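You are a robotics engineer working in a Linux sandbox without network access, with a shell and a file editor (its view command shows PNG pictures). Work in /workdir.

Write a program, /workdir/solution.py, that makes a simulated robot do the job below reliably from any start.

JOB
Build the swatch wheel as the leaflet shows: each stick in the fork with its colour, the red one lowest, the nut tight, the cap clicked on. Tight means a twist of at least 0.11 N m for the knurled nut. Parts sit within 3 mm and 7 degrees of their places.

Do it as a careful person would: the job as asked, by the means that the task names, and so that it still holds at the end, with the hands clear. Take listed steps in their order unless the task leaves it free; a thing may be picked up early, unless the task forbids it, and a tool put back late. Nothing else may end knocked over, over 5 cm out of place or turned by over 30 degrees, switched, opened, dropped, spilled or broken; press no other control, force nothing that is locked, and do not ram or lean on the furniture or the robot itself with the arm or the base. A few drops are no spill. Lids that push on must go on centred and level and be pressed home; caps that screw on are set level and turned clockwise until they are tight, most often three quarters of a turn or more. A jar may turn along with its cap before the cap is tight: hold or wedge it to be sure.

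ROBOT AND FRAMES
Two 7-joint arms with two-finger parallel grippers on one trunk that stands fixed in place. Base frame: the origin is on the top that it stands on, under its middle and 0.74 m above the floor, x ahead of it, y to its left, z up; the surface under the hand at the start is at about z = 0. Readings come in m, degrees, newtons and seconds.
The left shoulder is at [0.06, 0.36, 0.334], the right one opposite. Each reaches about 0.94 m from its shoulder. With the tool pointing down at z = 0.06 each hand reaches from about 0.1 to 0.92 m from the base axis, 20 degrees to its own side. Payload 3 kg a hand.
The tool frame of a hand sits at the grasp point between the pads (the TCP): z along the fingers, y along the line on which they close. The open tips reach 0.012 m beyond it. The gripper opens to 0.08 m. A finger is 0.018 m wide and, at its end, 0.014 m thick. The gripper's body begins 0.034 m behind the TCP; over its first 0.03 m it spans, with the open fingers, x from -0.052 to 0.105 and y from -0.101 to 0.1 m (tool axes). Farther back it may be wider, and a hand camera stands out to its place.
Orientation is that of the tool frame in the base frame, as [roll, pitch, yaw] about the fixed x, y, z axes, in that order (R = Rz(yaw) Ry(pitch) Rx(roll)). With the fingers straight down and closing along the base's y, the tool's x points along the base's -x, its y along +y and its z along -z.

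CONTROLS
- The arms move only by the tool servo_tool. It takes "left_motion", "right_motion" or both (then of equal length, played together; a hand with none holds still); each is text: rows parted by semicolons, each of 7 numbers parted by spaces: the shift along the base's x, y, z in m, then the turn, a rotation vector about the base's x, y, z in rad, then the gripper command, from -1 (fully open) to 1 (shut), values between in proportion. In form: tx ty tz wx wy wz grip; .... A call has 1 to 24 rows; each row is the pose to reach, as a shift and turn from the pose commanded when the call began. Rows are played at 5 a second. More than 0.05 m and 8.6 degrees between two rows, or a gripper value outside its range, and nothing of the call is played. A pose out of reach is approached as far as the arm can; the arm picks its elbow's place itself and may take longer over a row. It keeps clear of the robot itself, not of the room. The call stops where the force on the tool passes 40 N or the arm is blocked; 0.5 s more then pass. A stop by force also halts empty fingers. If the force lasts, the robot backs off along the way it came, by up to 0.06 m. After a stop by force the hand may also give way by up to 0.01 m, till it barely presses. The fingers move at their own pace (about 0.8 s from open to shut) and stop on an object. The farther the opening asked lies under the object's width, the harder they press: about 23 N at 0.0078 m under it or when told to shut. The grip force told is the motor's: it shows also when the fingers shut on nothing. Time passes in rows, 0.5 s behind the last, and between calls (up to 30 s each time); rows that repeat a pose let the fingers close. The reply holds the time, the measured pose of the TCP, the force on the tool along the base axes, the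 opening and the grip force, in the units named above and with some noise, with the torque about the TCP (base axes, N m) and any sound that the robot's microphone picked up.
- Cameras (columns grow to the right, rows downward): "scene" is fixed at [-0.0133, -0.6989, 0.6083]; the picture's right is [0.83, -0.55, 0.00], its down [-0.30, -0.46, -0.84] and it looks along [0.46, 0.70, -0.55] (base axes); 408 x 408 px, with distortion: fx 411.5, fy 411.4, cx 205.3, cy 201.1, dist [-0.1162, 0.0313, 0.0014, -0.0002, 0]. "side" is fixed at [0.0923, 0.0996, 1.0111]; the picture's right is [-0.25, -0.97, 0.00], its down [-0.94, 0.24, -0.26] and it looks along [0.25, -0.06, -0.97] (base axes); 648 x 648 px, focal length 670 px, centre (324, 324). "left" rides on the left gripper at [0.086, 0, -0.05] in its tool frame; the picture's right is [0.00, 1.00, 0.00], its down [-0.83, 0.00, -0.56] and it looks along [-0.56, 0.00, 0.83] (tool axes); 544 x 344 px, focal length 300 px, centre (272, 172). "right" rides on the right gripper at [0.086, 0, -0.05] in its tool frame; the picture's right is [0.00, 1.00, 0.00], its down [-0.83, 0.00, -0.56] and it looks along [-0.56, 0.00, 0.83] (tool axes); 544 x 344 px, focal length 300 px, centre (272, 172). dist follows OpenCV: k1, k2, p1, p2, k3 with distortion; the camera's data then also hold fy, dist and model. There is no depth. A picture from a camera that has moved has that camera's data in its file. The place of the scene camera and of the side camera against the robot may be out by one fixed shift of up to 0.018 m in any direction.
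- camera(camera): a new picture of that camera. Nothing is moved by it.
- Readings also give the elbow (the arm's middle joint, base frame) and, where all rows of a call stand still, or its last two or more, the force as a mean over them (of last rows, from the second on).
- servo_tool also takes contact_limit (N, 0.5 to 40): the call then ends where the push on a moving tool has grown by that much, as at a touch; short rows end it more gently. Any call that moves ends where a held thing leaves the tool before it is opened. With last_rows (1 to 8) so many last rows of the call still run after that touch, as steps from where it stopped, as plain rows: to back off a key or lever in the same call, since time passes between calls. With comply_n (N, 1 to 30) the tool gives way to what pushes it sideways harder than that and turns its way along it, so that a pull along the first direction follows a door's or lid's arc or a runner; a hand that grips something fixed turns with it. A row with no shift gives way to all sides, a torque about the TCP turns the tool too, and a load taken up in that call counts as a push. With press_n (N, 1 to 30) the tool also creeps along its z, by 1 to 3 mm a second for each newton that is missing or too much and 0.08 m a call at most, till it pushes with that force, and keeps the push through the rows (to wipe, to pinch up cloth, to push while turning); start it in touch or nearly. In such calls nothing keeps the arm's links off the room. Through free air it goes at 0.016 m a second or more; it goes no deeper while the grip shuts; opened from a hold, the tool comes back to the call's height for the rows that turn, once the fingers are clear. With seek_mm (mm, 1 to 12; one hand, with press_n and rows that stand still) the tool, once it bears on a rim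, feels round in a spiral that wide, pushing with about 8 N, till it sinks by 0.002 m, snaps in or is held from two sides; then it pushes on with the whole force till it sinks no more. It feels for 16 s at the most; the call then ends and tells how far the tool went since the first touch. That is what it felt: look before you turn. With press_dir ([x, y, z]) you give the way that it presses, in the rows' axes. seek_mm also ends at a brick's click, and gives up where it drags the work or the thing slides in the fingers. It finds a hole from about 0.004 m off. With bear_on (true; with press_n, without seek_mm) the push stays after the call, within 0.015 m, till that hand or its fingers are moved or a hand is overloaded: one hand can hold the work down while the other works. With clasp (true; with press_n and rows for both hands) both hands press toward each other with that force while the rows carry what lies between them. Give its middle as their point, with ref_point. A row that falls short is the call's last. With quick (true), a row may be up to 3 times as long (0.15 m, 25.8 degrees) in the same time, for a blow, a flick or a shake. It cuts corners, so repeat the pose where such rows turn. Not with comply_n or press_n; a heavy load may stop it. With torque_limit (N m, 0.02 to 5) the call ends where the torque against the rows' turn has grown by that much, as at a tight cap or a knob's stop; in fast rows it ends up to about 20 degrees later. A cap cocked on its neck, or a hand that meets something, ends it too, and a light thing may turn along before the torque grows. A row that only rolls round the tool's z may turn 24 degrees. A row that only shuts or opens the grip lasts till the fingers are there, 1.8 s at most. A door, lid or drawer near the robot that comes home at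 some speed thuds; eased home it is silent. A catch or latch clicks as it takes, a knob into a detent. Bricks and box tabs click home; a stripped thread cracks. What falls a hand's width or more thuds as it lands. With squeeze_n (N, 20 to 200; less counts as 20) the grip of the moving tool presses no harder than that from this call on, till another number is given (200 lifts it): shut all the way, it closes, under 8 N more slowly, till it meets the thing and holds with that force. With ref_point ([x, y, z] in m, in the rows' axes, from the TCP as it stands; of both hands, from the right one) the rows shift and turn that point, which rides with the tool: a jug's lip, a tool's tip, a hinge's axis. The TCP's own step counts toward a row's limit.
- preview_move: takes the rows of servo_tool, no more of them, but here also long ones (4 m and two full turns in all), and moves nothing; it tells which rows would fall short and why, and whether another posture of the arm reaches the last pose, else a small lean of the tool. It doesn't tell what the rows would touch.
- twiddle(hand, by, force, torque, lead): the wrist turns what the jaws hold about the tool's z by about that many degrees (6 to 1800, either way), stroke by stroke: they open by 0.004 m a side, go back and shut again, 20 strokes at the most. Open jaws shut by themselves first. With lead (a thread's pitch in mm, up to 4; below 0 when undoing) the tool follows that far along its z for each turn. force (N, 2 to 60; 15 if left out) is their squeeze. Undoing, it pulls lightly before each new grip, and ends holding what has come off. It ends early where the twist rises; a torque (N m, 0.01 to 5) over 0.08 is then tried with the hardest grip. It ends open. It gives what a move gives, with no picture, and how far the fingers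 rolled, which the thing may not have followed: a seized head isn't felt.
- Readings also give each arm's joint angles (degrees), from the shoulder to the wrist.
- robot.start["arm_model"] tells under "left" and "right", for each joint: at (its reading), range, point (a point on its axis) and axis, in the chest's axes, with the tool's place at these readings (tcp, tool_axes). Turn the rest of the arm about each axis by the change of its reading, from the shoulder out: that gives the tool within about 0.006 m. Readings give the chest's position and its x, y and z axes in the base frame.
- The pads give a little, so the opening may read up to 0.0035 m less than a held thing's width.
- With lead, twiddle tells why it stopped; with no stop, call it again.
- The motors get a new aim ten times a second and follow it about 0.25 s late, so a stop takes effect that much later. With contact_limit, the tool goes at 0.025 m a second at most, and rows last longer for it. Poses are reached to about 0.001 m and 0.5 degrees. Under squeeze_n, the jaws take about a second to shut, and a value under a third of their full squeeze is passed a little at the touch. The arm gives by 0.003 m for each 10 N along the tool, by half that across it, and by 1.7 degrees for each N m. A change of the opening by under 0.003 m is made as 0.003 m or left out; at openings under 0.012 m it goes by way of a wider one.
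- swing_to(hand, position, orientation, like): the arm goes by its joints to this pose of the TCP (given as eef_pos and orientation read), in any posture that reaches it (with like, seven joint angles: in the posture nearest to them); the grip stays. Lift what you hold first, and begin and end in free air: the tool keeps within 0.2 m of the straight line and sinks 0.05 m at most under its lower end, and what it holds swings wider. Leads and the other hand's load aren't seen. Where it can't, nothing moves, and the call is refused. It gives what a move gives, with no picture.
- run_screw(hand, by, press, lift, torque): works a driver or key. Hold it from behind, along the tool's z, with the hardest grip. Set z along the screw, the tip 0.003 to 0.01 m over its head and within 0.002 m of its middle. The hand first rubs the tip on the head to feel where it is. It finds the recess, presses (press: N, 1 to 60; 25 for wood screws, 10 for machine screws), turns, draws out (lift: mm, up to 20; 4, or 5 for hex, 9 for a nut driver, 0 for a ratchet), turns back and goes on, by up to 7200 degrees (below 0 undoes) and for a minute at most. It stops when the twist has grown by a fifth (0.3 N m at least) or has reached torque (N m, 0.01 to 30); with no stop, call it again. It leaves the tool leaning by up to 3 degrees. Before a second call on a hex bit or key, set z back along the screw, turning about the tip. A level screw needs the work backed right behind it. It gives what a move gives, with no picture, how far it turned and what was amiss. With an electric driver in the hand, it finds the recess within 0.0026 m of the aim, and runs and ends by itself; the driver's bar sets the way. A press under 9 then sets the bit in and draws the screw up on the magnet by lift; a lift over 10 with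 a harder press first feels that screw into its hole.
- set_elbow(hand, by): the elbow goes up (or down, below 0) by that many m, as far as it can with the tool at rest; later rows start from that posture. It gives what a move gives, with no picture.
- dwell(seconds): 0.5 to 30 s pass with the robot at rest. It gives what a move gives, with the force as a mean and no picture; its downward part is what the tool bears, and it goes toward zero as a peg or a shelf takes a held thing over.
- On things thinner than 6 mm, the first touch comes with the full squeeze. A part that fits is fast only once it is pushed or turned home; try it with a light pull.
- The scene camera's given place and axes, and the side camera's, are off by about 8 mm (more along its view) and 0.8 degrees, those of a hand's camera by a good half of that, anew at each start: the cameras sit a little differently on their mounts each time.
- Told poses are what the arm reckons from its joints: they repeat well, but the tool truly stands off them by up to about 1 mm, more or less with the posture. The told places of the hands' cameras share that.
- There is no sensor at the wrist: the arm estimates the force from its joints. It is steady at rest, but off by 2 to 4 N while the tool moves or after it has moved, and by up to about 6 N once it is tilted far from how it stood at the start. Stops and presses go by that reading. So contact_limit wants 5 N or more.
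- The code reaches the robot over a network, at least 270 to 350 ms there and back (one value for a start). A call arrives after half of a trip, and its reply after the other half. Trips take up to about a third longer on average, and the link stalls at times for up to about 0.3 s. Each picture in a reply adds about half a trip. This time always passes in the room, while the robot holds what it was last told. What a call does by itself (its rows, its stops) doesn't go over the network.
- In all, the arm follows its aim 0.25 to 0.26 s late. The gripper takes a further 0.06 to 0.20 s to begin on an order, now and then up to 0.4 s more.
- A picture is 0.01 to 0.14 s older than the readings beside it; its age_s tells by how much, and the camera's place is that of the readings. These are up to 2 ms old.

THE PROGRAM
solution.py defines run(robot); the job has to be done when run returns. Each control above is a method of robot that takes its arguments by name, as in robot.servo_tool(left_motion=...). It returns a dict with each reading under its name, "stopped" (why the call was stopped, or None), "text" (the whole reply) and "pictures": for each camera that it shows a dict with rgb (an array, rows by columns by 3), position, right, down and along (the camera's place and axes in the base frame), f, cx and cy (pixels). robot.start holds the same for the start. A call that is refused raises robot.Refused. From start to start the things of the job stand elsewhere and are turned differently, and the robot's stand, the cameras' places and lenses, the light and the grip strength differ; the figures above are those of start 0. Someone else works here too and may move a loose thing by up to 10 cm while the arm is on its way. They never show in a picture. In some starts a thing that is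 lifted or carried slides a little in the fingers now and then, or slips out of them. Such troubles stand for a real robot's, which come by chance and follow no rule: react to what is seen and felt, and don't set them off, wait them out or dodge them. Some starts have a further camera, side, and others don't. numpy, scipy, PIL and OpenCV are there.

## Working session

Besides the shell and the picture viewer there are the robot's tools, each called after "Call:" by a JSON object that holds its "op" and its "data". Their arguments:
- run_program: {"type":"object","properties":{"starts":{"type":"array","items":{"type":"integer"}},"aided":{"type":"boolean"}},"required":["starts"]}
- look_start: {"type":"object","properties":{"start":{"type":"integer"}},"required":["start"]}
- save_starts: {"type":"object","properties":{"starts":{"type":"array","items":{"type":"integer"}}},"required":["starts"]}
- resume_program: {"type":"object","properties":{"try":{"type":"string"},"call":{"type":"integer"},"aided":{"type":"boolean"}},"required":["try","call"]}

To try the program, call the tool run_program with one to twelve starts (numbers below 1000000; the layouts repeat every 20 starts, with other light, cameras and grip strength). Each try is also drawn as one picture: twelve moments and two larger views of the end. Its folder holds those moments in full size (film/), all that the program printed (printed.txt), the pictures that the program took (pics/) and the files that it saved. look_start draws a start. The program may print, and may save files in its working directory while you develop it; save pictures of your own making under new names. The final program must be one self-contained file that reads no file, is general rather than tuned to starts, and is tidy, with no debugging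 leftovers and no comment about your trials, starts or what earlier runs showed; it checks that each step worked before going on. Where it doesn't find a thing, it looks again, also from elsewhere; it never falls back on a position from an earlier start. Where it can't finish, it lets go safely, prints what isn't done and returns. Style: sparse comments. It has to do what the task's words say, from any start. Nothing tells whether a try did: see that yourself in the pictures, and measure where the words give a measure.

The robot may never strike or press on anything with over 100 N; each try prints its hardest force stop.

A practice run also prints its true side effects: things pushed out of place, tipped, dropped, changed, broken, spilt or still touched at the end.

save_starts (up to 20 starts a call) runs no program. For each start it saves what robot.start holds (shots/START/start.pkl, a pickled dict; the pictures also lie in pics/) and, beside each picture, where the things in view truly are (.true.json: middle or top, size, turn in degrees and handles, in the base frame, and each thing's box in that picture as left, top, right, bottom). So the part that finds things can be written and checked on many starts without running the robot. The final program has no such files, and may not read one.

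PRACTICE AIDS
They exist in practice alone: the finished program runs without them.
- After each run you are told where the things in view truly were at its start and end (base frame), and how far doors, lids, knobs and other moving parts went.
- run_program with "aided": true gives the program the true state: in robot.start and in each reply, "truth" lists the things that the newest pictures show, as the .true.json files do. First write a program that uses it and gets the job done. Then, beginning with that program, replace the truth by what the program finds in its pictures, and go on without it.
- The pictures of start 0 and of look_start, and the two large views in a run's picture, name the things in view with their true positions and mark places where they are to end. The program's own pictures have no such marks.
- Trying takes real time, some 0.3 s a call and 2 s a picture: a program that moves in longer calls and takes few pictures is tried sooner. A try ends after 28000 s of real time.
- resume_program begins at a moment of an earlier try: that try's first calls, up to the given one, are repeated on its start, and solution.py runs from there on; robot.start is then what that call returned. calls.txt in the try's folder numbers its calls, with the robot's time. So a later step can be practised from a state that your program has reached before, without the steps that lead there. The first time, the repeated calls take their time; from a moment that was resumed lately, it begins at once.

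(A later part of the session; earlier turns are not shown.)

Call:
{"op": "run_program", "data": {"starts": [231,250,251,252,253,254,255,256,257,258,259]}}

```text
start 231: the program ran to its end; ended at 1379 s after 652 calls; force stops 0; side effects: none; picture: runs/073_start231/film.png
truly, at the start (base frame, m): hub collar middle [0.292, 0.125, 0.006], turned 82.0 degrees; red display stick middle [0.451, 0.225, 0.018], turned -24.0 degrees; orange display stick middle [0.357, -0.288, 0.018], turned 8.0 degrees; yellow display stick middle [0.49, 0.313, 0.018], turned -24.0 degrees; green display stick middle [0.425, 0.167, 0.018], turned -24.0 degrees; teal display stick middle [0.365, -0.352, 0.018], turned 8.0 degrees; blue display stick middle [0.464, 0.254, 0.018], turned -24.0 degrees; purple display stick middle [0.352, -0.257, 0.018], turned 8.0 degrees; pink display stick middle [0.374, -0.415, 0.018], turned 8.0 degrees; white display stick middle [0.438, 0.196, 0.018], turned -24.0 degrees; beige display stick middle [0.361, -0.32, 0.018], turned 8.0 degrees; brown display stick middle [0.477, 0.283, 0.018], turned -24.0 degrees; grey display stick middle [0.412, 0.137, 0.018], turned -24.0 degrees; black display stick middle [0.369, -0.384, 0.018], turned 8.0 degrees; hub washer middle [0.108, 0.091, 0.004], turned 2.0 degrees; knurled nut middle [0.121, -0.155, 0.006], turned 16.0 degrees
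truly, at the end (base frame, m): hub collar middle [0.37, -0.048, 0.018], turned 82.0 degrees; red display stick middle [0.315, -0.048, 0.026], turned -180.0 degrees; orange display stick middle [0.321, -0.022, 0.028], turned 153.0 degrees; yellow display stick middle [0.338, -0.002, 0.03], turned 125.0 degrees; green display stick middle [0.364, 0.007, 0.032], turned 97.0 degrees; teal display stick middle [0.39, 0.004, 0.034], turned 70.0 degrees; blue display stick middle [0.412, -0.011, 0.037], turned 42.0 degrees; purple display stick middle [0.424, -0.035, 0.039], turned 14.0 degrees; pink display stick middle [0.424, -0.061, 0.041], turned -14.0 degrees; white display stick middle [0.411, -0.084, 0.043], turned -42.0 degrees; beige display stick middle [0.39, -0.1, 0.045], turned -69.0 degrees; brown display stick middle [0.363, -0.103, 0.047], turned -97.0 degrees; grey display stick middle [0.339, -0.093, 0.049], turned -124.0 degrees; black display stick middle [0.321, -0.074, 0.051], turned -152.0 degrees; hub washer middle [0.37, -0.048, 0.053], turned 143.0 degrees; knurled nut middle [0.37, -0.048, 0.065], turned 157.0 degrees
The swatch wheel is built.

start 250: the program ran to its end; ended at 1312 s after 638 calls; force stops 0; side effects: none; picture: runs/073_start250/film.png
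truly, at the start (base frame, m): hub collar middle [0.241, 0.186, 0.006], turned 142.0 degrees; red display stick middle [0.354, 0.212, 0.018], turned -14.0 degrees; orange display stick middle [0.296, -0.264, 0.018], turned 30.0 degrees; yellow display stick middle [0.377, 0.305, 0.018], turned -14.0 degrees; green display stick middle [0.339, 0.15, 0.018], turned -14.0 degrees; teal display stick middle [0.328, -0.32, 0.018], turned 30.0 degrees; blue display stick middle [0.362, 0.243, 0.018], turned -14.0 degrees; purple display stick middle [0.28, -0.237, 0.018], turned 30.0 degrees; pink display stick middle [0.36, -0.375, 0.018], turned 30.0 degrees; white display stick middle [0.347, 0.181, 0.018], turned -14.0 degrees; beige display stick middle [0.312, -0.292, 0.018], turned 30.0 degrees; brown display stick middle [0.37, 0.274, 0.018], turned -14.0 degrees; grey display stick middle [0.332, 0.119, 0.018], turned -14.0 degrees; black display stick middle [0.344, -0.348, 0.018], turned 30.0 degrees; hub washer middle [0.235, 0.011, 0.004], turned 159.0 degrees; knurled nut middle [0.494, -0.105, 0.006], turned 2.0 degrees
truly, at the end (base frame, m): hub collar middle [0.37, -0.05, 0.018], turned 41.0 degrees; red display stick middle [0.314, -0.05, 0.026], turned 180.0 degrees; orange display stick middle [0.32, -0.024, 0.028], turned 153.0 degrees; yellow display stick middle [0.337, -0.004, 0.03], turned 125.0 degrees; green display stick middle [0.363, 0.005, 0.032], turned 97.0 degrees; teal display stick middle [0.389, 0.002, 0.034], turned 69.0 degrees; blue display stick middle [0.411, -0.014, 0.036], turned 41.0 degrees; purple display stick middle [0.424, -0.037, 0.039], turned 14.0 degrees; pink display stick middle [0.423, -0.063, 0.041], turned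 -13.0 degrees; white display stick middle [0.411, -0.087, 0.043], turned -41.0 degrees; beige display stick middle [0.389, -0.102, 0.045], turned -69.0 degrees; brown display stick middle [0.363, -0.105, 0.047], turned -97.0 degrees; grey display stick middle [0.338, -0.095, 0.049], turned -125.0 degrees; black display stick middle [0.321, -0.076, 0.051], turned -152.0 degrees; hub washer middle [0.369, -0.05, 0.053], turned 159.0 degrees; knurled nut middle [0.37, -0.05, 0.065], turned 94.0 degrees
The swatch wheel is built.

start 251: the program ran to its end; ended at 1360 s after 673 calls; force stops 0; side effects: none; picture: runs/073_start251/film.png
truly, at the start (base frame, m): hub collar middle [0.292, 0.125, 0.006], turned 82.0 degrees; red display stick middle [0.451, 0.225, 0.018], turned -24.0 degrees; orange display stick middle [0.357, -0.288, 0.018], turned 8.0 degrees; yellow display stick middle [0.49, 0.313, 0.018], turned -24.0 degrees; green display stick middle [0.425, 0.167, 0.018], turned -24.0 degrees; teal display stick middle [0.365, -0.352, 0.018], turned 8.0 degrees; blue display stick middle [0.464, 0.254, 0.018], turned -24.0 degrees; purple display stick middle [0.352, -0.257, 0.018], turned 8.0 degrees; pink display stick middle [0.374, -0.415, 0.018], turned 8.0 degrees; white display stick middle [0.438, 0.196, 0.018], turned -24.0 degrees; beige display stick middle [0.361, -0.32, 0.018], turned 8.0 degrees; brown display stick middle [0.477, 0.283, 0.018], turned -24.0 degrees; grey display stick middle [0.412, 0.137, 0.018], turned -24.0 degrees; black display stick middle [0.369, -0.384, 0.018], turned 8.0 degrees; hub washer middle [0.108, 0.091, 0.004], turned 2.0 degrees; knurled nut middle [0.121, -0.155, 0.006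], turned 16.0 degrees
truly, at the end (base frame, m): hub collar middle [0.369, -0.048, 0.018], turned 81.0 degrees; red display stick middle [0.313, -0.047, 0.026], turned 180.0 degrees; orange display stick middle [0.319, -0.022, 0.028], turned 152.0 degrees; yellow display stick middle [0.337, -0.003, 0.03], turned 125.0 degrees; green display stick middle [0.362, 0.008, 0.032], turned 97.0 degrees; teal display stick middle [0.388, 0.004, 0.034], turned 69.0 degrees; blue display stick middle [0.41, -0.011, 0.037], turned 42.0 degrees; purple display stick middle [0.423, -0.035, 0.039], turned 13.0 degrees; pink display stick middle [0.423, -0.061, 0.041], turned -14.0 degrees; white display stick middle [0.41, -0.084, 0.043], turned -42.0 degrees; beige display stick middle [0.389, -0.1, 0.045], turned -70.0 degrees; brown display stick middle [0.362, -0.103, 0.047], turned -97.0 degrees; grey display stick middle [0.337, -0.093, 0.049], turned -125.0 degrees; black display stick middle [0.32, -0.074, 0.051], turned -152.0 degrees; hub washer middle [0.369, -0.048, 0.053], turned 13.0 degrees; knurled nut middle [0.369, -0.048, 0.065], turned 157.0 degrees
Setback: the right arm cannot swing there: it found no way there; nothing moved
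The swatch wheel is built.

start 252: the program ran to its end; ended at 1396 s after 686 calls; force stops 0; side effects: none; picture: runs/073_start252/film.png
truly, at the start (base frame, m): hub collar middle [0.211, 0.271, 0.006], turned -145.0 degrees; red display stick middle [0.458, 0.296, 0.018], turned -2.0 degrees; orange display stick middle [0.337, -0.181, 0.018], turned -17.0 degrees; yellow display stick middle [0.461, 0.392, 0.018], turned -2.0 degrees; green display stick middle [0.455, 0.232, 0.018], turned -2.0 degrees; teal display stick middle [0.318, -0.242, 0.018], turned -17.0 degrees; blue display stick middle [0.459, 0.328, 0.018], turned -2.0 degrees; purple display stick middle [0.347, -0.15, 0.018], turned -17.0 degrees; pink display stick middle [0.3, -0.303, 0.018], turned -17.0 degrees; white display stick middle [0.456, 0.264, 0.018], turned -2.0 degrees; beige display stick middle [0.328, -0.211, 0.018], turned -17.0 degrees; brown display stick middle [0.46, 0.36, 0.018], turned -2.0 degrees; grey display stick middle [0.454, 0.2, 0.018], turned -2.0 degrees; black display stick middle [0.309, -0.272, 0.018], turned -17.0 degrees; hub washer middle [0.508, 0.067, 0.004], turned -42.0 degrees; knurled nut middle [0.495, -0.012, 0.006], turned 36.0 degrees
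truly, at the end (base frame, m): hub collar middle [0.371, 0.0, 0.018], turned 124.0 degrees; red display stick middle [0.315, 0.0, 0.026], turned 180.0 degrees; orange display stick middle [0.321, 0.026, 0.028], turned 152.0 degrees; yellow display stick middle [0.339, 0.046, 0.03], turned 125.0 degrees; green display stick middle [0.364, 0.056, 0.032], turned 97.0 degrees; teal display stick middle [0.391, 0.052, 0.034], turned 69.0 degrees; blue display stick middle [0.413, 0.037, 0.037], turned 42.0 degrees; purple display stick middle [0.424, 0.013, 0.039], turned 14.0 degrees; pink display stick middle [0.425, -0.013, 0.041], turned -14.0 degrees; white display stick middle [0.412, -0.037, 0.043], turned -41.0 degrees; beige display stick middle [0.39, -0.052, 0.045], turned -69.0 degrees; brown display stick middle [0.363, -0.055, 0.047], turned -98.0 degrees; grey display stick middle [0.339, -0.046, 0.049], turned -124.0 degrees; black display stick middle [0.321, -0.026, 0.051], turned -153.0 degrees; hub washer middle [0.371, 0.0, 0.053], turned -67.0 degrees; knurled nut middle [0.371, 0.0, 0.065], turned 46.0 degrees
Setback: the cap slipped out of the fingers
Setback: the washer is not where it was
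The swatch wheel is built.

start 253: the program ran to its end; ended at 1250 s after 618 calls; force stops 1, the hardest at 40 N; side effects: none; picture: runs/073_start253/film.png
truly, at the start (base frame, m): hub collar middle [0.2, -0.036, 0.006], turned -109.0 degrees; red display stick middle [0.285, 0.288, 0.018], turned -7.0 degrees; orange display stick middle [0.371, -0.111, 0.018], turned 5.0 degrees; yellow display stick middle [0.297, 0.384, 0.018], turned -7.0 degrees; green display stick middle [0.278, 0.225, 0.018], turned -7.0 degrees; teal display stick middle [0.376, -0.175, 0.018], turned 5.0 degrees; blue display stick middle [0.289, 0.32, 0.018], turned -7.0 degrees; purple display stick middle [0.368, -0.079, 0.018], turned 5.0 degrees; pink display stick middle [0.382, -0.238, 0.018], turned 5.0 degrees; white display stick middle [0.282, 0.256, 0.018], turned -7.0 degrees; beige display stick middle [0.373, -0.143, 0.018], turned 5.0 degrees; brown display stick middle [0.293, 0.352, 0.018], turned -7.0 degrees; grey display stick middle [0.274, 0.193, 0.018], turned -7.0 degrees; black display stick middle [0.379, -0.207, 0.018], turned 5.0 degrees; hub washer middle [0.157, 0.181, 0.004], turned 23.0 degrees; knurled nut middle [0.208, -0.147, 0.006], turned 174.0 degrees
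truly, at the end (base frame, m): hub collar middle [0.319, 0.049, 0.018], turned -127.0 degrees; red display stick middle [0.263, 0.048, 0.026], turned -178.0 degrees; orange display stick middle [0.269, 0.074, 0.028], turned 154.0 degrees; yellow display stick middle [0.287, 0.094, 0.03], turned 126.0 degrees; green display stick middle [0.311, 0.104, 0.032], turned 98.0 degrees; teal display stick middle [0.338, 0.101, 0.034], turned 70.0 degrees; blue display stick middle [0.36, 0.088, 0.037], turned 43.0 degrees; purple display stick middle [0.373, 0.064, 0.039], turned 15.0 degrees; pink display stick middle [0.373, 0.037, 0.041], turned -12.0 degrees; white display stick middle [0.361, 0.013, 0.043], turned -41.0 degrees; beige display stick middle [0.339, -0.002, 0.045], turned -68.0 degrees; brown display stick middle [0.313, -0.007, 0.047], turned -96.0 degrees; grey display stick middle [0.288, 0.003, 0.049], turned -123.0 degrees; black display stick middle [0.271, 0.022, 0.051], turned -151.0 degrees; hub washer middle [0.319, 0.05, 0.053], turned 154.0 degrees; knurled nut middle [0.319, 0.049, 0.065], turned 159.0 degrees
The swatch wheel is built.

start 254: the program ran to its end; ended at 1251 s after 621 calls; force stops 1, the hardest at 40 N; side effects: none; picture: runs/073_start254/film.png
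truly, at the start (base frame, m): hub collar middle [0.177, 0.19, 0.006], turned 117.0 degrees; red display stick middle [0.319, 0.455, 0.018], turned 35.0 degrees; orange display stick middle [0.413, -0.014, 0.018], turned -7.0 degrees; yellow display stick middle [0.265, 0.534, 0.018], turned 35.0 degrees; green display stick middle [0.356, 0.402, 0.018], turned 35.0 degrees; teal display stick middle [0.405, -0.078, 0.018], turned -7.0 degrees; blue display stick middle [0.301, 0.482, 0.018], turned 35.0 degrees; purple display stick middle [0.417, 0.017, 0.018], turned -7.0 degrees; pink display stick middle [0.398, -0.141, 0.018], turned -7.0 degrees; white display stick middle [0.337, 0.429, 0.018], turned 35.0 degrees; beige display stick middle [0.409, -0.046, 0.018], turned -7.0 degrees; brown display stick middle [0.283, 0.508, 0.018], turned 35.0 degrees; grey display stick middle [0.374, 0.376, 0.018], turned 35.0 degrees; black display stick middle [0.402, -0.11, 0.018], turned -7.0 degrees; hub washer middle [0.56, 0.516, 0.004], turned 162.0 degrees; knurled nut middle [0.156, -0.162, 0.006], turned -172.0 degrees
truly, at the end (base frame, m): hub collar middle [0.37, 0.151, 0.018], turned 15.0 degrees; red display stick middle [0.314, 0.15, 0.026], turned -179.0 degrees; orange display stick middle [0.32, 0.176, 0.028], turned 153.0 degrees; yellow display stick middle [0.337, 0.197, 0.03], turned 125.0 degrees; green display stick middle [0.363, 0.205, 0.032], turned 97.0 degrees; teal display stick middle [0.389, 0.203, 0.034], turned 70.0 degrees; blue display stick middle [0.411, 0.188, 0.037], turned 42.0 degrees; purple display stick middle [0.423, 0.164, 0.039], turned 15.0 degrees; pink display stick middle [0.424, 0.138, 0.041], turned -13.0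 degrees; white display stick middle [0.412, 0.115, 0.043], turned -41.0 degrees; beige display stick middle [0.391, 0.099, 0.045], turned -68.0 degrees; brown display stick middle [0.364, 0.095, 0.047], turned -96.0 degrees; grey display stick middle [0.339, 0.104, 0.049], turned -123.0 degrees; black display stick middle [0.32, 0.124, 0.051], turned -152.0 degrees; hub washer middle [0.37, 0.151, 0.053], turned 165.0 degrees; knurled nut middle [0.37, 0.151, 0.065], turned -47.0 degrees
The swatch wheel is built.

start 255: the program ran to its end; ended at 1353 s after 676 calls; force stops 0; side effects: none; picture: runs/073_start255/film.png
truly, at the start (base frame, m): hub collar middle [0.512, 0.17, 0.006], turned -112.0 degrees; red display stick middle [0.34, 0.115, 0.018], turned 2.0 degrees; orange display stick middle [0.372, -0.324, 0.018], turned -10.0 degrees; yellow display stick middle [0.336, 0.211, 0.018], turned 2.0 degrees; green display stick middle [0.343, 0.052, 0.018], turned 2.0 degrees; teal display stick middle [0.361, -0.387, 0.018], turned -10.0 degrees; blue display stick middle [0.338, 0.147, 0.018], turned 2.0 degrees; purple display stick middle [0.378, -0.293, 0.018], turned -10.0 degrees; pink display stick middle [0.35, -0.45, 0.018], turned -10.0 degrees; white display stick middle [0.341, 0.084, 0.018], turned 2.0 degrees; beige display stick middle [0.367, -0.356, 0.018], turned -10.0 degrees; brown display stick middle [0.337, 0.179, 0.018], turned 2.0 degrees; grey display stick middle [0.344, 0.02, 0.018], turned 2.0 degrees; black display stick middle [0.355, -0.419, 0.018], turned -10.0 degrees; hub washer middle [0.567, 0.156, 0.004], turned 84.0 degrees; knurled nut middle [0.177, -0.177, 0.006], turned 136.0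 degrees
truly, at the end (base frame, m): hub collar middle [0.37, -0.147, 0.018], turned -15.0 degrees; red display stick middle [0.315, -0.148, 0.026], turned -180.0 degrees; orange display stick middle [0.321, -0.122, 0.028], turned 153.0 degrees; yellow display stick middle [0.338, -0.102, 0.03], turned 125.0 degrees; green display stick middle [0.364, -0.093, 0.032], turned 97.0 degrees; teal display stick middle [0.389, -0.096, 0.034], turned 69.0 degrees; blue display stick middle [0.411, -0.111, 0.036], turned 42.0 degrees; purple display stick middle [0.424, -0.134, 0.039], turned 14.0 degrees; pink display stick middle [0.424, -0.161, 0.041], turned -14.0 degrees; white display stick middle [0.412, -0.184, 0.043], turned -41.0 degrees; beige display stick middle [0.39, -0.199, 0.045], turned -69.0 degrees; brown display stick middle [0.363, -0.202, 0.047], turned -97.0 degrees; grey display stick middle [0.339, -0.193, 0.049], turned -124.0 degrees; black display stick middle [0.321, -0.173, 0.051], turned -152.0 degrees; hub washer middle [0.37, -0.147, 0.053], turned -176.0 degrees; knurled nut middle [0.37, -0.147, 0.065], turned -68.0 degrees
The swatch wheel is built.

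start 256: the program ran to its end; ended at 1443 s after 716 calls; force stops 0; side effects: none; picture: runs/073_start256/film.png
truly, at the start (base frame, m): hub collar middle [0.197, -0.184, 0.006], turned -78.0 degrees; red display stick middle [0.362, 0.09, 0.018], turned 8.0 degrees; orange display stick middle [0.327, -0.396, 0.018], turned -9.0 degrees; yellow display stick middle [0.348, 0.185, 0.018], turned 8.0 degrees; green display stick middle [0.371, 0.026, 0.018], turned 8.0 degrees; teal display stick middle [0.317, -0.459, 0.018], turned -9.0 degrees; blue display stick middle [0.357, 0.121, 0.018], turned 8.0 degrees; purple display stick middle [0.332, -0.365, 0.018], turned -9.0 degrees; pink display stick middle [0.307, -0.523, 0.018], turned -9.0 degrees; white display stick middle [0.366, 0.058, 0.018], turned 8.0 degrees; beige display stick middle [0.322, -0.428, 0.018], turned -9.0 degrees; brown display stick middle [0.353, 0.153, 0.018], turned 8.0 degrees; grey display stick middle [0.375, -0.005, 0.018], turned 8.0 degrees; black display stick middle [0.312, -0.491, 0.018], turned -9.0 degrees; hub washer middle [0.205, 0.009, 0.004], turned 102.0 degrees; knurled nut middle [0.184, -0.132, 0.006], turned 153.0 degrees
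truly, at the end (base frame, m): hub collar middle [0.37, -0.148, 0.018], turned -178.0 degrees; red display stick middle [0.314, -0.149, 0.026], turned -180.0 degrees; orange display stick middle [0.32, -0.123, 0.028], turned 152.0 degrees; yellow display stick middle [0.338, -0.103, 0.03], turned 125.0 degrees; green display stick middle [0.364, -0.093, 0.032], turned 97.0 degrees; teal display stick middle [0.39, -0.096, 0.034], turned 69.0 degrees; blue display stick middle [0.412, -0.112, 0.037], turned 42.0 degrees; purple display stick middle [0.424, -0.135, 0.039], turned 14.0 degrees; pink display stick middle [0.424, -0.162, 0.041], turned -13.0 degrees; white display stick middle [0.412, -0.185, 0.043], turned -41.0 degrees; beige display stick middle [0.39, -0.2, 0.045], turned -69.0 degrees; brown display stick middle [0.364, -0.203, 0.047], turned -97.0 degrees; grey display stick middle [0.339, -0.194, 0.049], turned -125.0 degrees; black display stick middle [0.321, -0.175, 0.051], turned -152.0 degrees; hub washer middle [0.37, -0.148, 0.053], turned 62.0 degrees; knurled nut middle [0.37, -0.148, 0.065], turned 138.0 degrees
Setback: the right arm cannot swing there: it found no way there; nothing moved
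Setback: the black stick is not where it was
The swatch wheel is built.

start 257: the program ran to its end; ended at 1452 s after 675 calls; force stops 0; side effects: none; picture: runs/073_start257/film.png
truly, at the start (base frame, m): hub collar middle [0.488, 0.177, 0.006], turned 62.0 degrees; red display stick middle [0.339, 0.343, 0.018], turned -8.0 degrees; orange display stick middle [0.397, -0.174, 0.018], turned -1.0 degrees; yellow display stick middle [0.352, 0.438, 0.018], turned -8.0 degrees; green display stick middle [0.33, 0.28, 0.018], turned -8.0 degrees; teal display stick middle [0.396, -0.238, 0.018], turned -1.0 degrees; blue display stick middle [0.343, 0.375, 0.018], turned -8.0 degrees; purple display stick middle [0.397, -0.142, 0.018], turned -1.0 degrees; pink display stick middle [0.394, -0.302, 0.018], turned -1.0 degrees; white display stick middle [0.335, 0.311, 0.018], turned -8.0 degrees; beige display stick middle [0.396, -0.206, 0.018], turned -1.0 degrees; brown display stick middle [0.348, 0.406, 0.018], turned -8.0 degrees; grey display stick middle [0.326, 0.248, 0.018], turned -8.0 degrees; black display stick middle [0.395, -0.27, 0.018], turned -1.0 degrees; hub washer middle [0.231, 0.345, 0.004], turned 154.0 degrees; knurled nut middle [0.084, -0.189, 0.006], turned 47.0 degrees
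truly, at the end (base frame, m): hub collar middle [0.37, 0.052, 0.018], turned 67.0 degrees; red display stick middle [0.314, 0.052, 0.026], turned 180.0 degrees; orange display stick middle [0.321, 0.078, 0.028], turned 152.0 degrees; yellow display stick middle [0.339, 0.098, 0.03], turned 125.0 degrees; green display stick middle [0.363, 0.107, 0.032], turned 97.0 degrees; teal display stick middle [0.39, 0.104, 0.034], turned 69.0 degrees; blue display stick middle [0.411, 0.089, 0.036], turned 41.0 degrees; purple display stick middle [0.423, 0.065, 0.039], turned 14.0 degrees; pink display stick middle [0.424, 0.039, 0.041], turned -14.0 degrees; white display stick middle [0.411, 0.016, 0.043], turned -41.0 degrees; beige display stick middle [0.389, 0.0, 0.045], turned -69.0 degrees; brown display stick middle [0.364, -0.003, 0.047], turned -97.0 degrees; grey display stick middle [0.338, 0.007, 0.049], turned -125.0 degrees; black display stick middle [0.321, 0.027, 0.051], turned -152.0 degrees; hub washer middle [0.37, 0.053, 0.053], turned -29.0 degrees; knurled nut middle [0.37, 0.052, 0.065], turned 0.0 degrees
The swatch wheel is built.

start 258: the program ran to its end; ended at 1357 s after 663 calls; force stops 0; side effects: none; picture: runs/073_start258/film.png
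truly, at the start (base frame, m): hub collar middle [0.334, 0.051, 0.006], turned 36.0 degrees; red display stick middle [0.45, 0.091, 0.018], turned -12.0 degrees; orange display stick middle [0.427, -0.366, 0.018], turned 15.0 degrees; yellow display stick middle [0.469, 0.185, 0.018], turned -12.0 degrees; green display stick middle [0.436, 0.028, 0.018], turned -12.0 degrees; teal display stick middle [0.443, -0.428, 0.018], turned 15.0 degrees; blue display stick middle [0.456, 0.122, 0.018], turned -12.0 degrees; purple display stick middle [0.419, -0.335, 0.018], turned 15.0 degrees; pink display stick middle [0.46, -0.49, 0.018], turned 15.0 degrees; white display stick middle [0.443, 0.059, 0.018], turned -12.0 degrees; beige display stick middle [0.435, -0.397, 0.018], turned 15.0 degrees; brown display stick middle [0.463, 0.153, 0.018], turned -12.0 degrees; grey display stick middle [0.43, -0.003, 0.018], turned -12.0 degrees; black display stick middle [0.452, -0.459, 0.018], turned 15.0 degrees; hub washer middle [0.269, 0.292, 0.004], turned 16.0 degrees; knurled nut middle [0.295, -0.029, 0.006], turned -11.0 degrees
truly, at the end (base frame, m): hub collar middle [0.368, -0.15, 0.018], turned 33.0 degrees; red display stick middle [0.313, -0.15, 0.026], turned -180.0 degrees; orange display stick middle [0.319, -0.124, 0.028], turned 153.0 degrees; yellow display stick middle [0.337, -0.104, 0.03], turned 125.0 degrees; green display stick middle [0.362, -0.094, 0.032], turned 97.0 degrees; teal display stick middle [0.387, -0.098, 0.034], turned 69.0 degrees; blue display stick middle [0.41, -0.112, 0.037], turned 42.0 degrees; purple display stick middle [0.422, -0.136, 0.039], turned 14.0 degrees; pink display stick middle [0.422, -0.163, 0.041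], turned -13.0 degrees; white display stick middle [0.41, -0.186, 0.043], turned -42.0 degrees; beige display stick middle [0.388, -0.201, 0.045], turned -69.0 degrees; brown display stick middle [0.362, -0.205, 0.047], turned -96.0 degrees; grey display stick middle [0.337, -0.195, 0.049], turned -125.0 degrees; black display stick middle [0.319, -0.176, 0.051], turned -152.0 degrees; hub washer middle [0.368, -0.149, 0.053], turned -61.0 degrees; knurled nut middle [0.368, -0.15, 0.065], turned 23.0 degrees
Setback: the cap is not where it was
The swatch wheel is built.

start 259: the program ran to its end; ended at 1590 s after 741 calls; force stops 0; side effects: none; picture: runs/073_start259/film.png
truly, at the start (base frame, m): hub collar middle [0.118, 0.043, 0.006], turned 114.0 degrees; red display stick middle [0.361, 0.175, 0.018], turned 12.0 degrees; orange display stick middle [0.323, -0.308, 0.018], turned 37.0 degrees; yellow display stick middle [0.341, 0.269, 0.018], turned 12.0 degrees; green display stick middle [0.375, 0.113, 0.018], turned 12.0 degrees; teal display stick middle [0.362, -0.359, 0.018], turned 37.0 degrees; blue display stick middle [0.354, 0.207, 0.018], turned 12.0 degrees; purple display stick middle [0.304, -0.282, 0.018], turned 37.0 degrees; pink display stick middle [0.4, -0.41, 0.018], turned 37.0 degrees; white display stick middle [0.368, 0.144, 0.018], turned 12.0 degrees; beige display stick middle [0.342, -0.333, 0.018], turned 37.0 degrees; brown display stick middle [0.347, 0.238, 0.018], turned 12.0 degrees; grey display stick middle [0.382, 0.082, 0.018], turned 12.0 degrees; black display stick middle [0.381, -0.384, 0.018], turned 37.0 degrees; hub washer middle [0.237, 0.084, 0.004], turned -163.0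 degrees; knurled nut middle [0.035, -0.198, 0.006], turned -37.0 degrees
truly, at the end (base frame, m): hub collar middle [0.27, -0.1, 0.018], turned -171.0 degrees; red display stick middle [0.214, -0.1, 0.026], turned -180.0 degrees; orange display stick middle [0.22, -0.075, 0.028], turned 153.0 degrees; yellow display stick middle [0.238, -0.054, 0.03], turned 125.0 degrees; green display stick middle [0.263, -0.045, 0.032], turned 97.0 degrees; teal display stick middle [0.289, -0.048, 0.034], turned 69.0 degrees; blue display stick middle [0.311, -0.063, 0.037], turned 42.0 degrees; purple display stick middle [0.324, -0.087, 0.039], turned 14.0 degrees; pink display stick middle [0.323, -0.113, 0.041], turned -14.0 degrees; white display stick middle [0.311, -0.137, 0.043], turned -42.0 degrees; beige display stick middle [0.289, -0.152, 0.045], turned -69.0 degrees; brown display stick middle [0.262, -0.155, 0.047], turned -97.0 degrees; grey display stick middle [0.238, -0.146, 0.049], turned -124.0 degrees; black display stick middle [0.221, -0.126, 0.051], turned -152.0 degrees; hub washer middle [0.27, -0.1, 0.053], turned -66.0 degrees; knurled nut middle [0.27, -0.1, 0.065], turned -62.0 degrees
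Setback: the black stick slipped out of the fingers
Setback: the cap is not where it was
The swatch wheel is built.
```

```bash
cd /workdir; cmp solution.py dev/final_v14.py && echo same; cat dev/endcheck.py; for s in 231 253 254 255; do echo == $s; tail -32 runs/073_start$s/calls.txt | cut -c1-110 | tr '\n' '|'; echo; done; ls runs/073_start253; grep -n -i 'stop' runs/073_start253/calls.txt | head
```

```text
same
from off import *
import json,os
tiles=[];labels=[]
for d in sorted(sum((glob.glob('/workdir/runs/%s_*'%a) for a in sys.argv[1:]),[])):
    files=sorted((f for f in glob.glob(d+'/pics/*.png') if 'left' in f or 'right' in f),key=lambda f:int(os.path.basename(f).split('_')[0]))
    files=[f for f in files[-12:] if json.load(open(f[:-4]+'.json'))['position'][2]<.2]
    hs=[]
    for f in files[-2:]:
        p=json.load(open(f[:-4]+'.json')); p['rgb']=cv2.imread(f)[:,:,::-1]
        cam=told_cam(p); mount=shift(.086,0,-.05); mount[:3,:3]=np.c_[(0,1,0),(-.829,0,-.559),(-.559,0,.829)]
        a=types.SimpleNamespace(mount=mount,pose=cam@inv(mount),width=.03,gains=np.ones(3,'float32'),finger_margin=12)
        v=View(p,a); hub=a.pose[:3,3]*(1,1,0); seats=[seat(k) for k in range(13)]
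        b,s=max((fit_base(v,placed(hub+(dx,dy,0),180),seats,True) for dx in(-.004,0,.004) for dy in(-.004,0,.004)),key=lambda r:r[1])
        h,sh=part_on_pin(v,'cap',b); hs.append('%.1f(%.2f,%.2f)'%(h*1e3,sh,s))
        tiles.append(zoom(v,apply(b,(0,0,.072)),[],size=220,span=.065)); labels.append(d[-3:]+(' before' if len(hs)==1 else ' after'))
    calls=open(d+'/calls.txt').read()
    print(d[-3:],'cap underside mm before/after',hs,'twiddles',calls.count('twiddle'))
mont(tiles,6,None,'/workdir/view/a.png',labels)
== 231
620 1329.0 s servo_tool|621 1329.5 s camera|622 1331.3 s servo_tool|623 1331.7 s camera|624 1334.8 s servo_tool|625 1336.5 s servo_tool|626 1338.0 s servo_tool|627 1339.6 s servo_tool|628 1342.1 s swing_to|629 1343.4 s servo_tool|630 1343.9 s camera|631 1345.8 s servo_tool|632 1346.2 s camera|633 1347.9 s servo_tool|634 1350.7 s servo_tool|635 1352.1 s servo_tool|636 1353.6 s servo_tool|637 1354.9 s servo_tool|638 1355.4 s camera|639 1357.0 s swing_to|640 1358.5 s servo_tool|641 1358.9 s camera|642 1361.0 s servo_tool|643 1362.6 s servo_tool|644 1365.7 s servo_tool|645 1367.2 s servo_tool|646 1367.5 s camera|647 1370.6 s swing_to|648 1372.3 s servo_tool|649 1372.8 s camera|650 1376.3 s swing_to|651 1378.4 s swing_to|
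== 253
587 1202.0 s servo_tool|588 1202.2 s camera|589 1203.8 s servo_tool|590 1204.1 s camera|591 1207.1 s servo_tool|592 1208.7 s servo_tool|593 1210.2 s servo_tool|594 1211.6 s servo_tool|595 1215.0 s swing_to|596 1216.2 s servo_tool|597 1216.5 s camera|598 1218.3 s servo_tool|599 1218.6 s camera|600 1220.1 s servo_tool|601 1222.5 s servo_tool|602 1223.8 s servo_tool|603 1225.2 s servo_tool|604 1226.4 s servo_tool|605 1226.7 s camera|606 1228.4 s swing_to|607 1229.8 s servo_tool|608 1230.1 s camera|609 1232.2 s servo_tool|610 1233.5 s servo_tool|611 1236.7 s servo_tool|612 1238.2 s servo_tool|613 1238.5 s camera|614 1241.8 s swing_to|615 1243.6 s servo_tool|616 1243.9 s camera|617 1247.6 s swing_to|618 1249.7 s swing_to|
== 254
590 1203.9 s servo_tool|591 1205.3 s servo_tool|592 1207.9 s swing_to|593 1209.2 s servo_tool|594 1209.5 s camera|595 1211.3 s servo_tool|596 1211.7 s camera|597 1213.2 s servo_tool|598 1215.6 s servo_tool|599 1216.8 s servo_tool|600 1217.1 s camera|601 1219.0 s servo_tool|602 1219.3 s camera|603 1220.9 s servo_tool|604 1223.5 s servo_tool|605 1224.7 s servo_tool|606 1226.1 s servo_tool|607 1227.4 s servo_tool|608 1227.7 s camera|609 1229.1 s swing_to|610 1230.5 s servo_tool|611 1230.9 s camera|612 1233.1 s servo_tool|613 1234.3 s servo_tool|614 1237.8 s servo_tool|615 1239.2 s servo_tool|616 1239.5 s camera|617 1242.5 s swing_to|618 1244.3 s servo_tool|619 1244.7 s camera|620 1248.9 s swing_to|621 1251.0 s swing_to|
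== 255
637 1305.7 s servo_tool|638 1306.1 s camera|639 1307.7 s servo_tool|640 1308.0 s camera|641 1311.0 s servo_tool|642 1312.5 s servo_tool|643 1314.0 s servo_tool|644 1315.5 s servo_tool|645 1317.5 s swing_to|646 1318.8 s servo_tool|647 1319.1 s camera|648 1320.9 s servo_tool|649 1321.2 s camera|650 1322.8 s servo_tool|651 1325.2 s servo_tool|652 1326.7 s servo_tool|653 1328.1 s servo_tool|654 1329.3 s servo_tool|655 1329.7 s camera|656 1331.2 s swing_to|657 1332.7 s servo_tool|658 1333.0 s camera|659 1335.1 s servo_tool|660 1336.6 s servo_tool|661 1340.3 s servo_tool|662 1341.7 s servo_tool|663 1342.0 s camera|664 1345.2 s swing_to|665 1347.0 s servo_tool|666 1347.3 s camera|667 1351.3 s swing_to|668 1353.3 s swing_to|
calls.txt
film
film.png
pics
printed.txt
solution.py
```

```bash
cd /workdir/dev; OMP_NUM_THREADS=1 timeout 550 python3 endcheck.py 073
```

```text
231 cap underside mm before/after ['74.1(0.95,0.98)', '72.7(0.95,0.98)'] twiddles 20
250 cap underside mm before/after ['73.8(0.99,0.95)', '72.9(0.96,0.99)'] twiddles 19
251 cap underside mm before/after ['73.8(0.97,0.97)', '72.7(0.97,0.97)'] twiddles 18
252 cap underside mm before/after ['74.1(0.95,0.95)', '72.7(0.90,0.96)'] twiddles 19
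253 cap underside mm before/after ['74.3(0.97,0.97)', '72.7(0.85,0.97)'] twiddles 18
254 cap underside mm before/after ['73.8(0.91,0.98)', '72.7(0.93,0.98)'] twiddles 18
255 cap underside mm before/after ['74.3(0.97,0.97)', '73.0(0.94,0.99)'] twiddles 19
256 cap underside mm before/after ['74.3(0.94,0.97)', '72.8(0.93,1.00)'] twiddles 18
257 cap underside mm before/after ['74.1(0.96,0.98)', '72.7(0.93,0.98)'] twiddles 20
258 cap underside mm before/after ['73.8(0.97,0.95)', '72.7(0.97,0.96)'] twiddles 18
259 cap underside mm before/after ['74.3(0.97,0.96)', '73.0(0.93,0.97)'] twiddles 19
```

View /workdir/view/a.png

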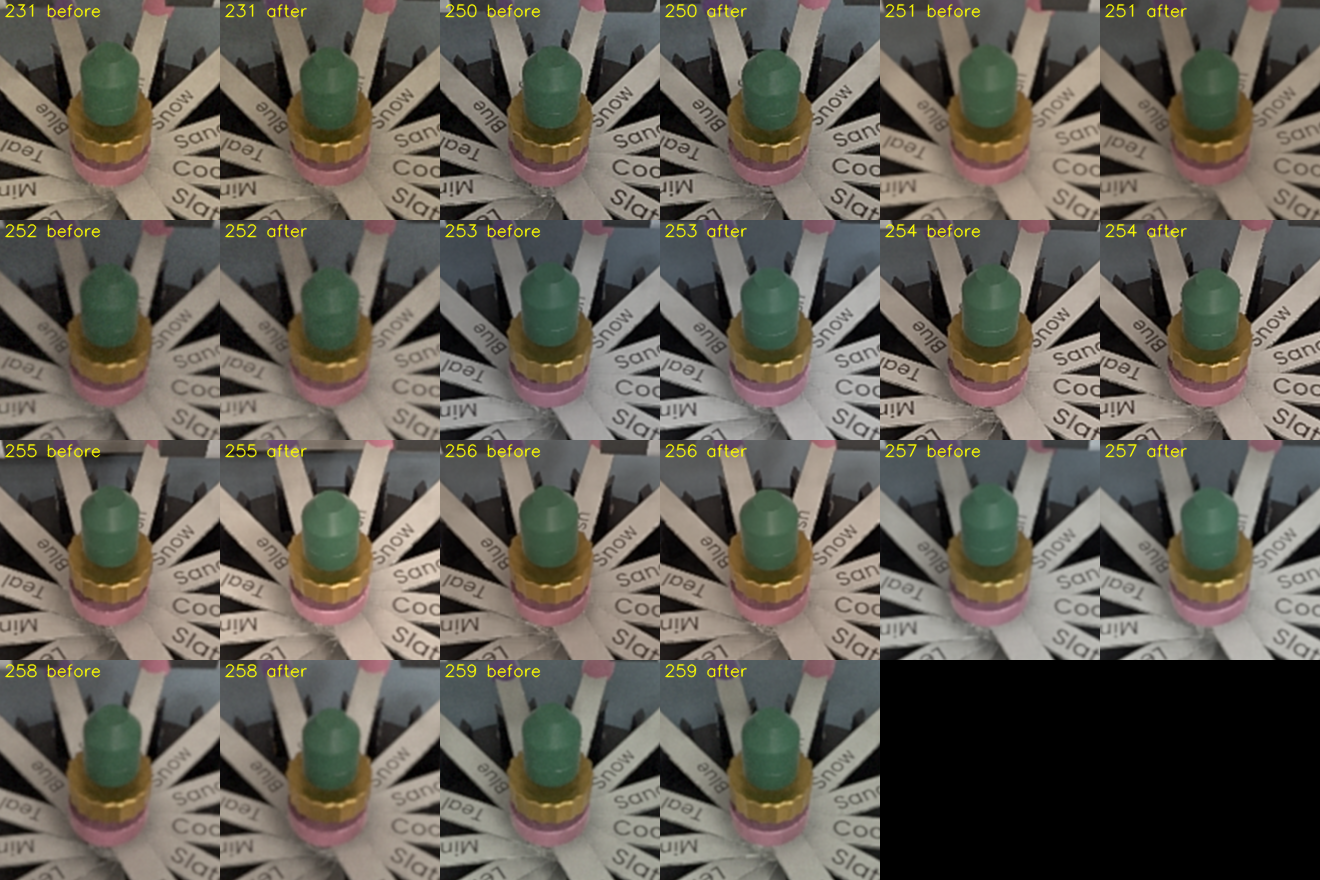

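```bash
cd /workdir; for s in 231 250 251 252 253 254 255 256 257 258 259; do echo -n "$s: "; awk '/twiddle/{printf "%s ", $1}' runs/073_start$s/calls.txt | awk '{print $(NF-3),$(NF-2),$(NF-1),$NF}'; done; cat runs/073_start253/printed.txt | cut -c1-300 | tail -3; head -30 solution.py | cut -c1-130; grep -n '#' solution.py | cut -c1-170
```

```text
231: 593 597 601 613
250: 586 590 594 598
251: 607 611 615 627
252: 638 642 646 650
253: 567 571 575 579
254: 564 568 572 576
255: 613 617 621 633
256: 657 661 665 669
257: 617 621 625 637
258: 585 589 593 597
259: 664 668 672 676
The swatch wheel is built.
"""Builds the swatch wheel: collar, thirteen sticks, washer, nut and cap."""
import itertools
from collections import namedtuple
from functools import partial

import cv2
import numpy as np
from scipy.ndimage import gaussian_filter
from scipy.optimize import least_squares, linear_sum_assignment
from scipy.spatial.transform import Rotation

# Lengths are in m and angles in degrees. Poses are 4 x 4 matrices in the robot's base frame.
COLOURS = {
    'red': (.82, .20, .21), 'orange': (1.05, .58, .26), 'yellow': (1.01, .91, .27),
    'green': (.37, .77, .55), 'teal': (.19, .57, .61), 'blue': (.28, .46, .90),
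    'purple': (.60, .39, .87), 'pink': (1.0, .61, .79), 'white': (1.0, 1.04, 1.06),
    'beige': (.89, .78, .61), 'brown': (.46, .32, .26), 'grey': (.46, .49, .54),
    'black': (.19, .19, .20)}
ORDER = list(COLOURS)
PARTS = ['collar'] + ORDER + ['washer', 'nut', 'cap']
TABLE_TINT = np.array([0.84, 1.02, 1.17])

PLATE_TOP, PLATE_R, DOT_CIRCLE, DOT_R = 0.0122, 0.0901, 0.078, 0.0088
PIN_TOP, FORK_R, FORK_STEP = 0.0793, 0.065, 360 / 13
STICK_T, STICK_W, RING_R, HOLE_R, TIP_END = 0.002, 0.0111, 0.007, 0.00315, 0.119
STICK_MIDDLE = (0.055, 0, 0)
TABLE_LEVEL, RACK_LEVEL, FIRST_LEVEL, RAILS = 0.001, 0.017, 0.025, (0.015, 0.079)
PROFILES = {  # (radius, z) from the bottom up
    'collar': [(0.009, 0.0005), (0.009, 0.012)], 'washer': [(0.013, 0.0004), (0.013, 0.008)],
    'nut': [(0.0125, 0.0038), (0.0125, 0.012)], 'cap': [(0.0077, 0.0002), (0.0077, 0.0147), (0.004, 0.02)]}
12:# Lengths are in m and angles in degrees. Poses are 4 x 4 matrices in the robot's base frame.
28:PROFILES = {  # (radius, z) from the bottom up
35:DOWN_LEVEL = {'collar': 0.015, 'washer': 0.056, 'nut': 0.0655, 'cap': 0.0757}  # any higher, it is stuck on the pin
36:BLOB_LEVEL = 0.009  # about the height at which a loose part shows
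38:TIGHT = 0.17  # N m: what the job asks, and a margin for the arm's own error
41:PATIENCE = 9000  # s, after which nothing is tried again
132:        self.cover = np.full(self.rgb.shape[:2], -1, np.float32)  # how high the known things in each pixel stand
206:# An outline is an array of rows: a point, the edge's direction (anticlockwise as seen), and a
207:# sign that is 1 where the inside is lighter, -1 where it is darker and 0 where either may be.
546:    for level, slack in ((TABLE_LEVEL, (0.003, 0.0055)), (RACK_LEVEL, 0.0015)):  # face down, it rests on its thick tip
679:KINDS, WHITE = list(SHADES), np.array([1.23, 1.31, 1.34])  # WHITE: against the top's mean shade
691:# A cloud has a row for each square mm of a surface: its point, its normal and its kind.
1077:        self.on_pin, self.astray = {}, set()  # the heights of the fitted parts; what lies awkwardly
1078:        self.base_place = None  # where the base stood at first
1276:SURE = 0.52  # the share of its outline by which a stray thing counts as found
1284:        self.doubted = set()  # what has to be looked at again before its pose is used
1285:        self.misses = []  # things, and the places where a close look did not find them
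1658:Grasp = namedtuple('Grasp', 'cost pose lean width opening shallow')  # pose: of the tool, in the thing's footing
1659:Plan = namedtuple('Plan', 'cost arm grasp pick goal place way', defaults=[None])  # pick, place: postures
1773:        self.overlap = gaussian_filter(counts, (1, 1, 0.6))  # of thing and scene, for each shift in mm
2004:    # Taking and letting go
2199:    # Onto the pin
2341:    # Fastening
2399:    # The whole job
```

```bash
cd /workdir; cmp solution.py dev/final_v14.py
```

```text
(no output)
```

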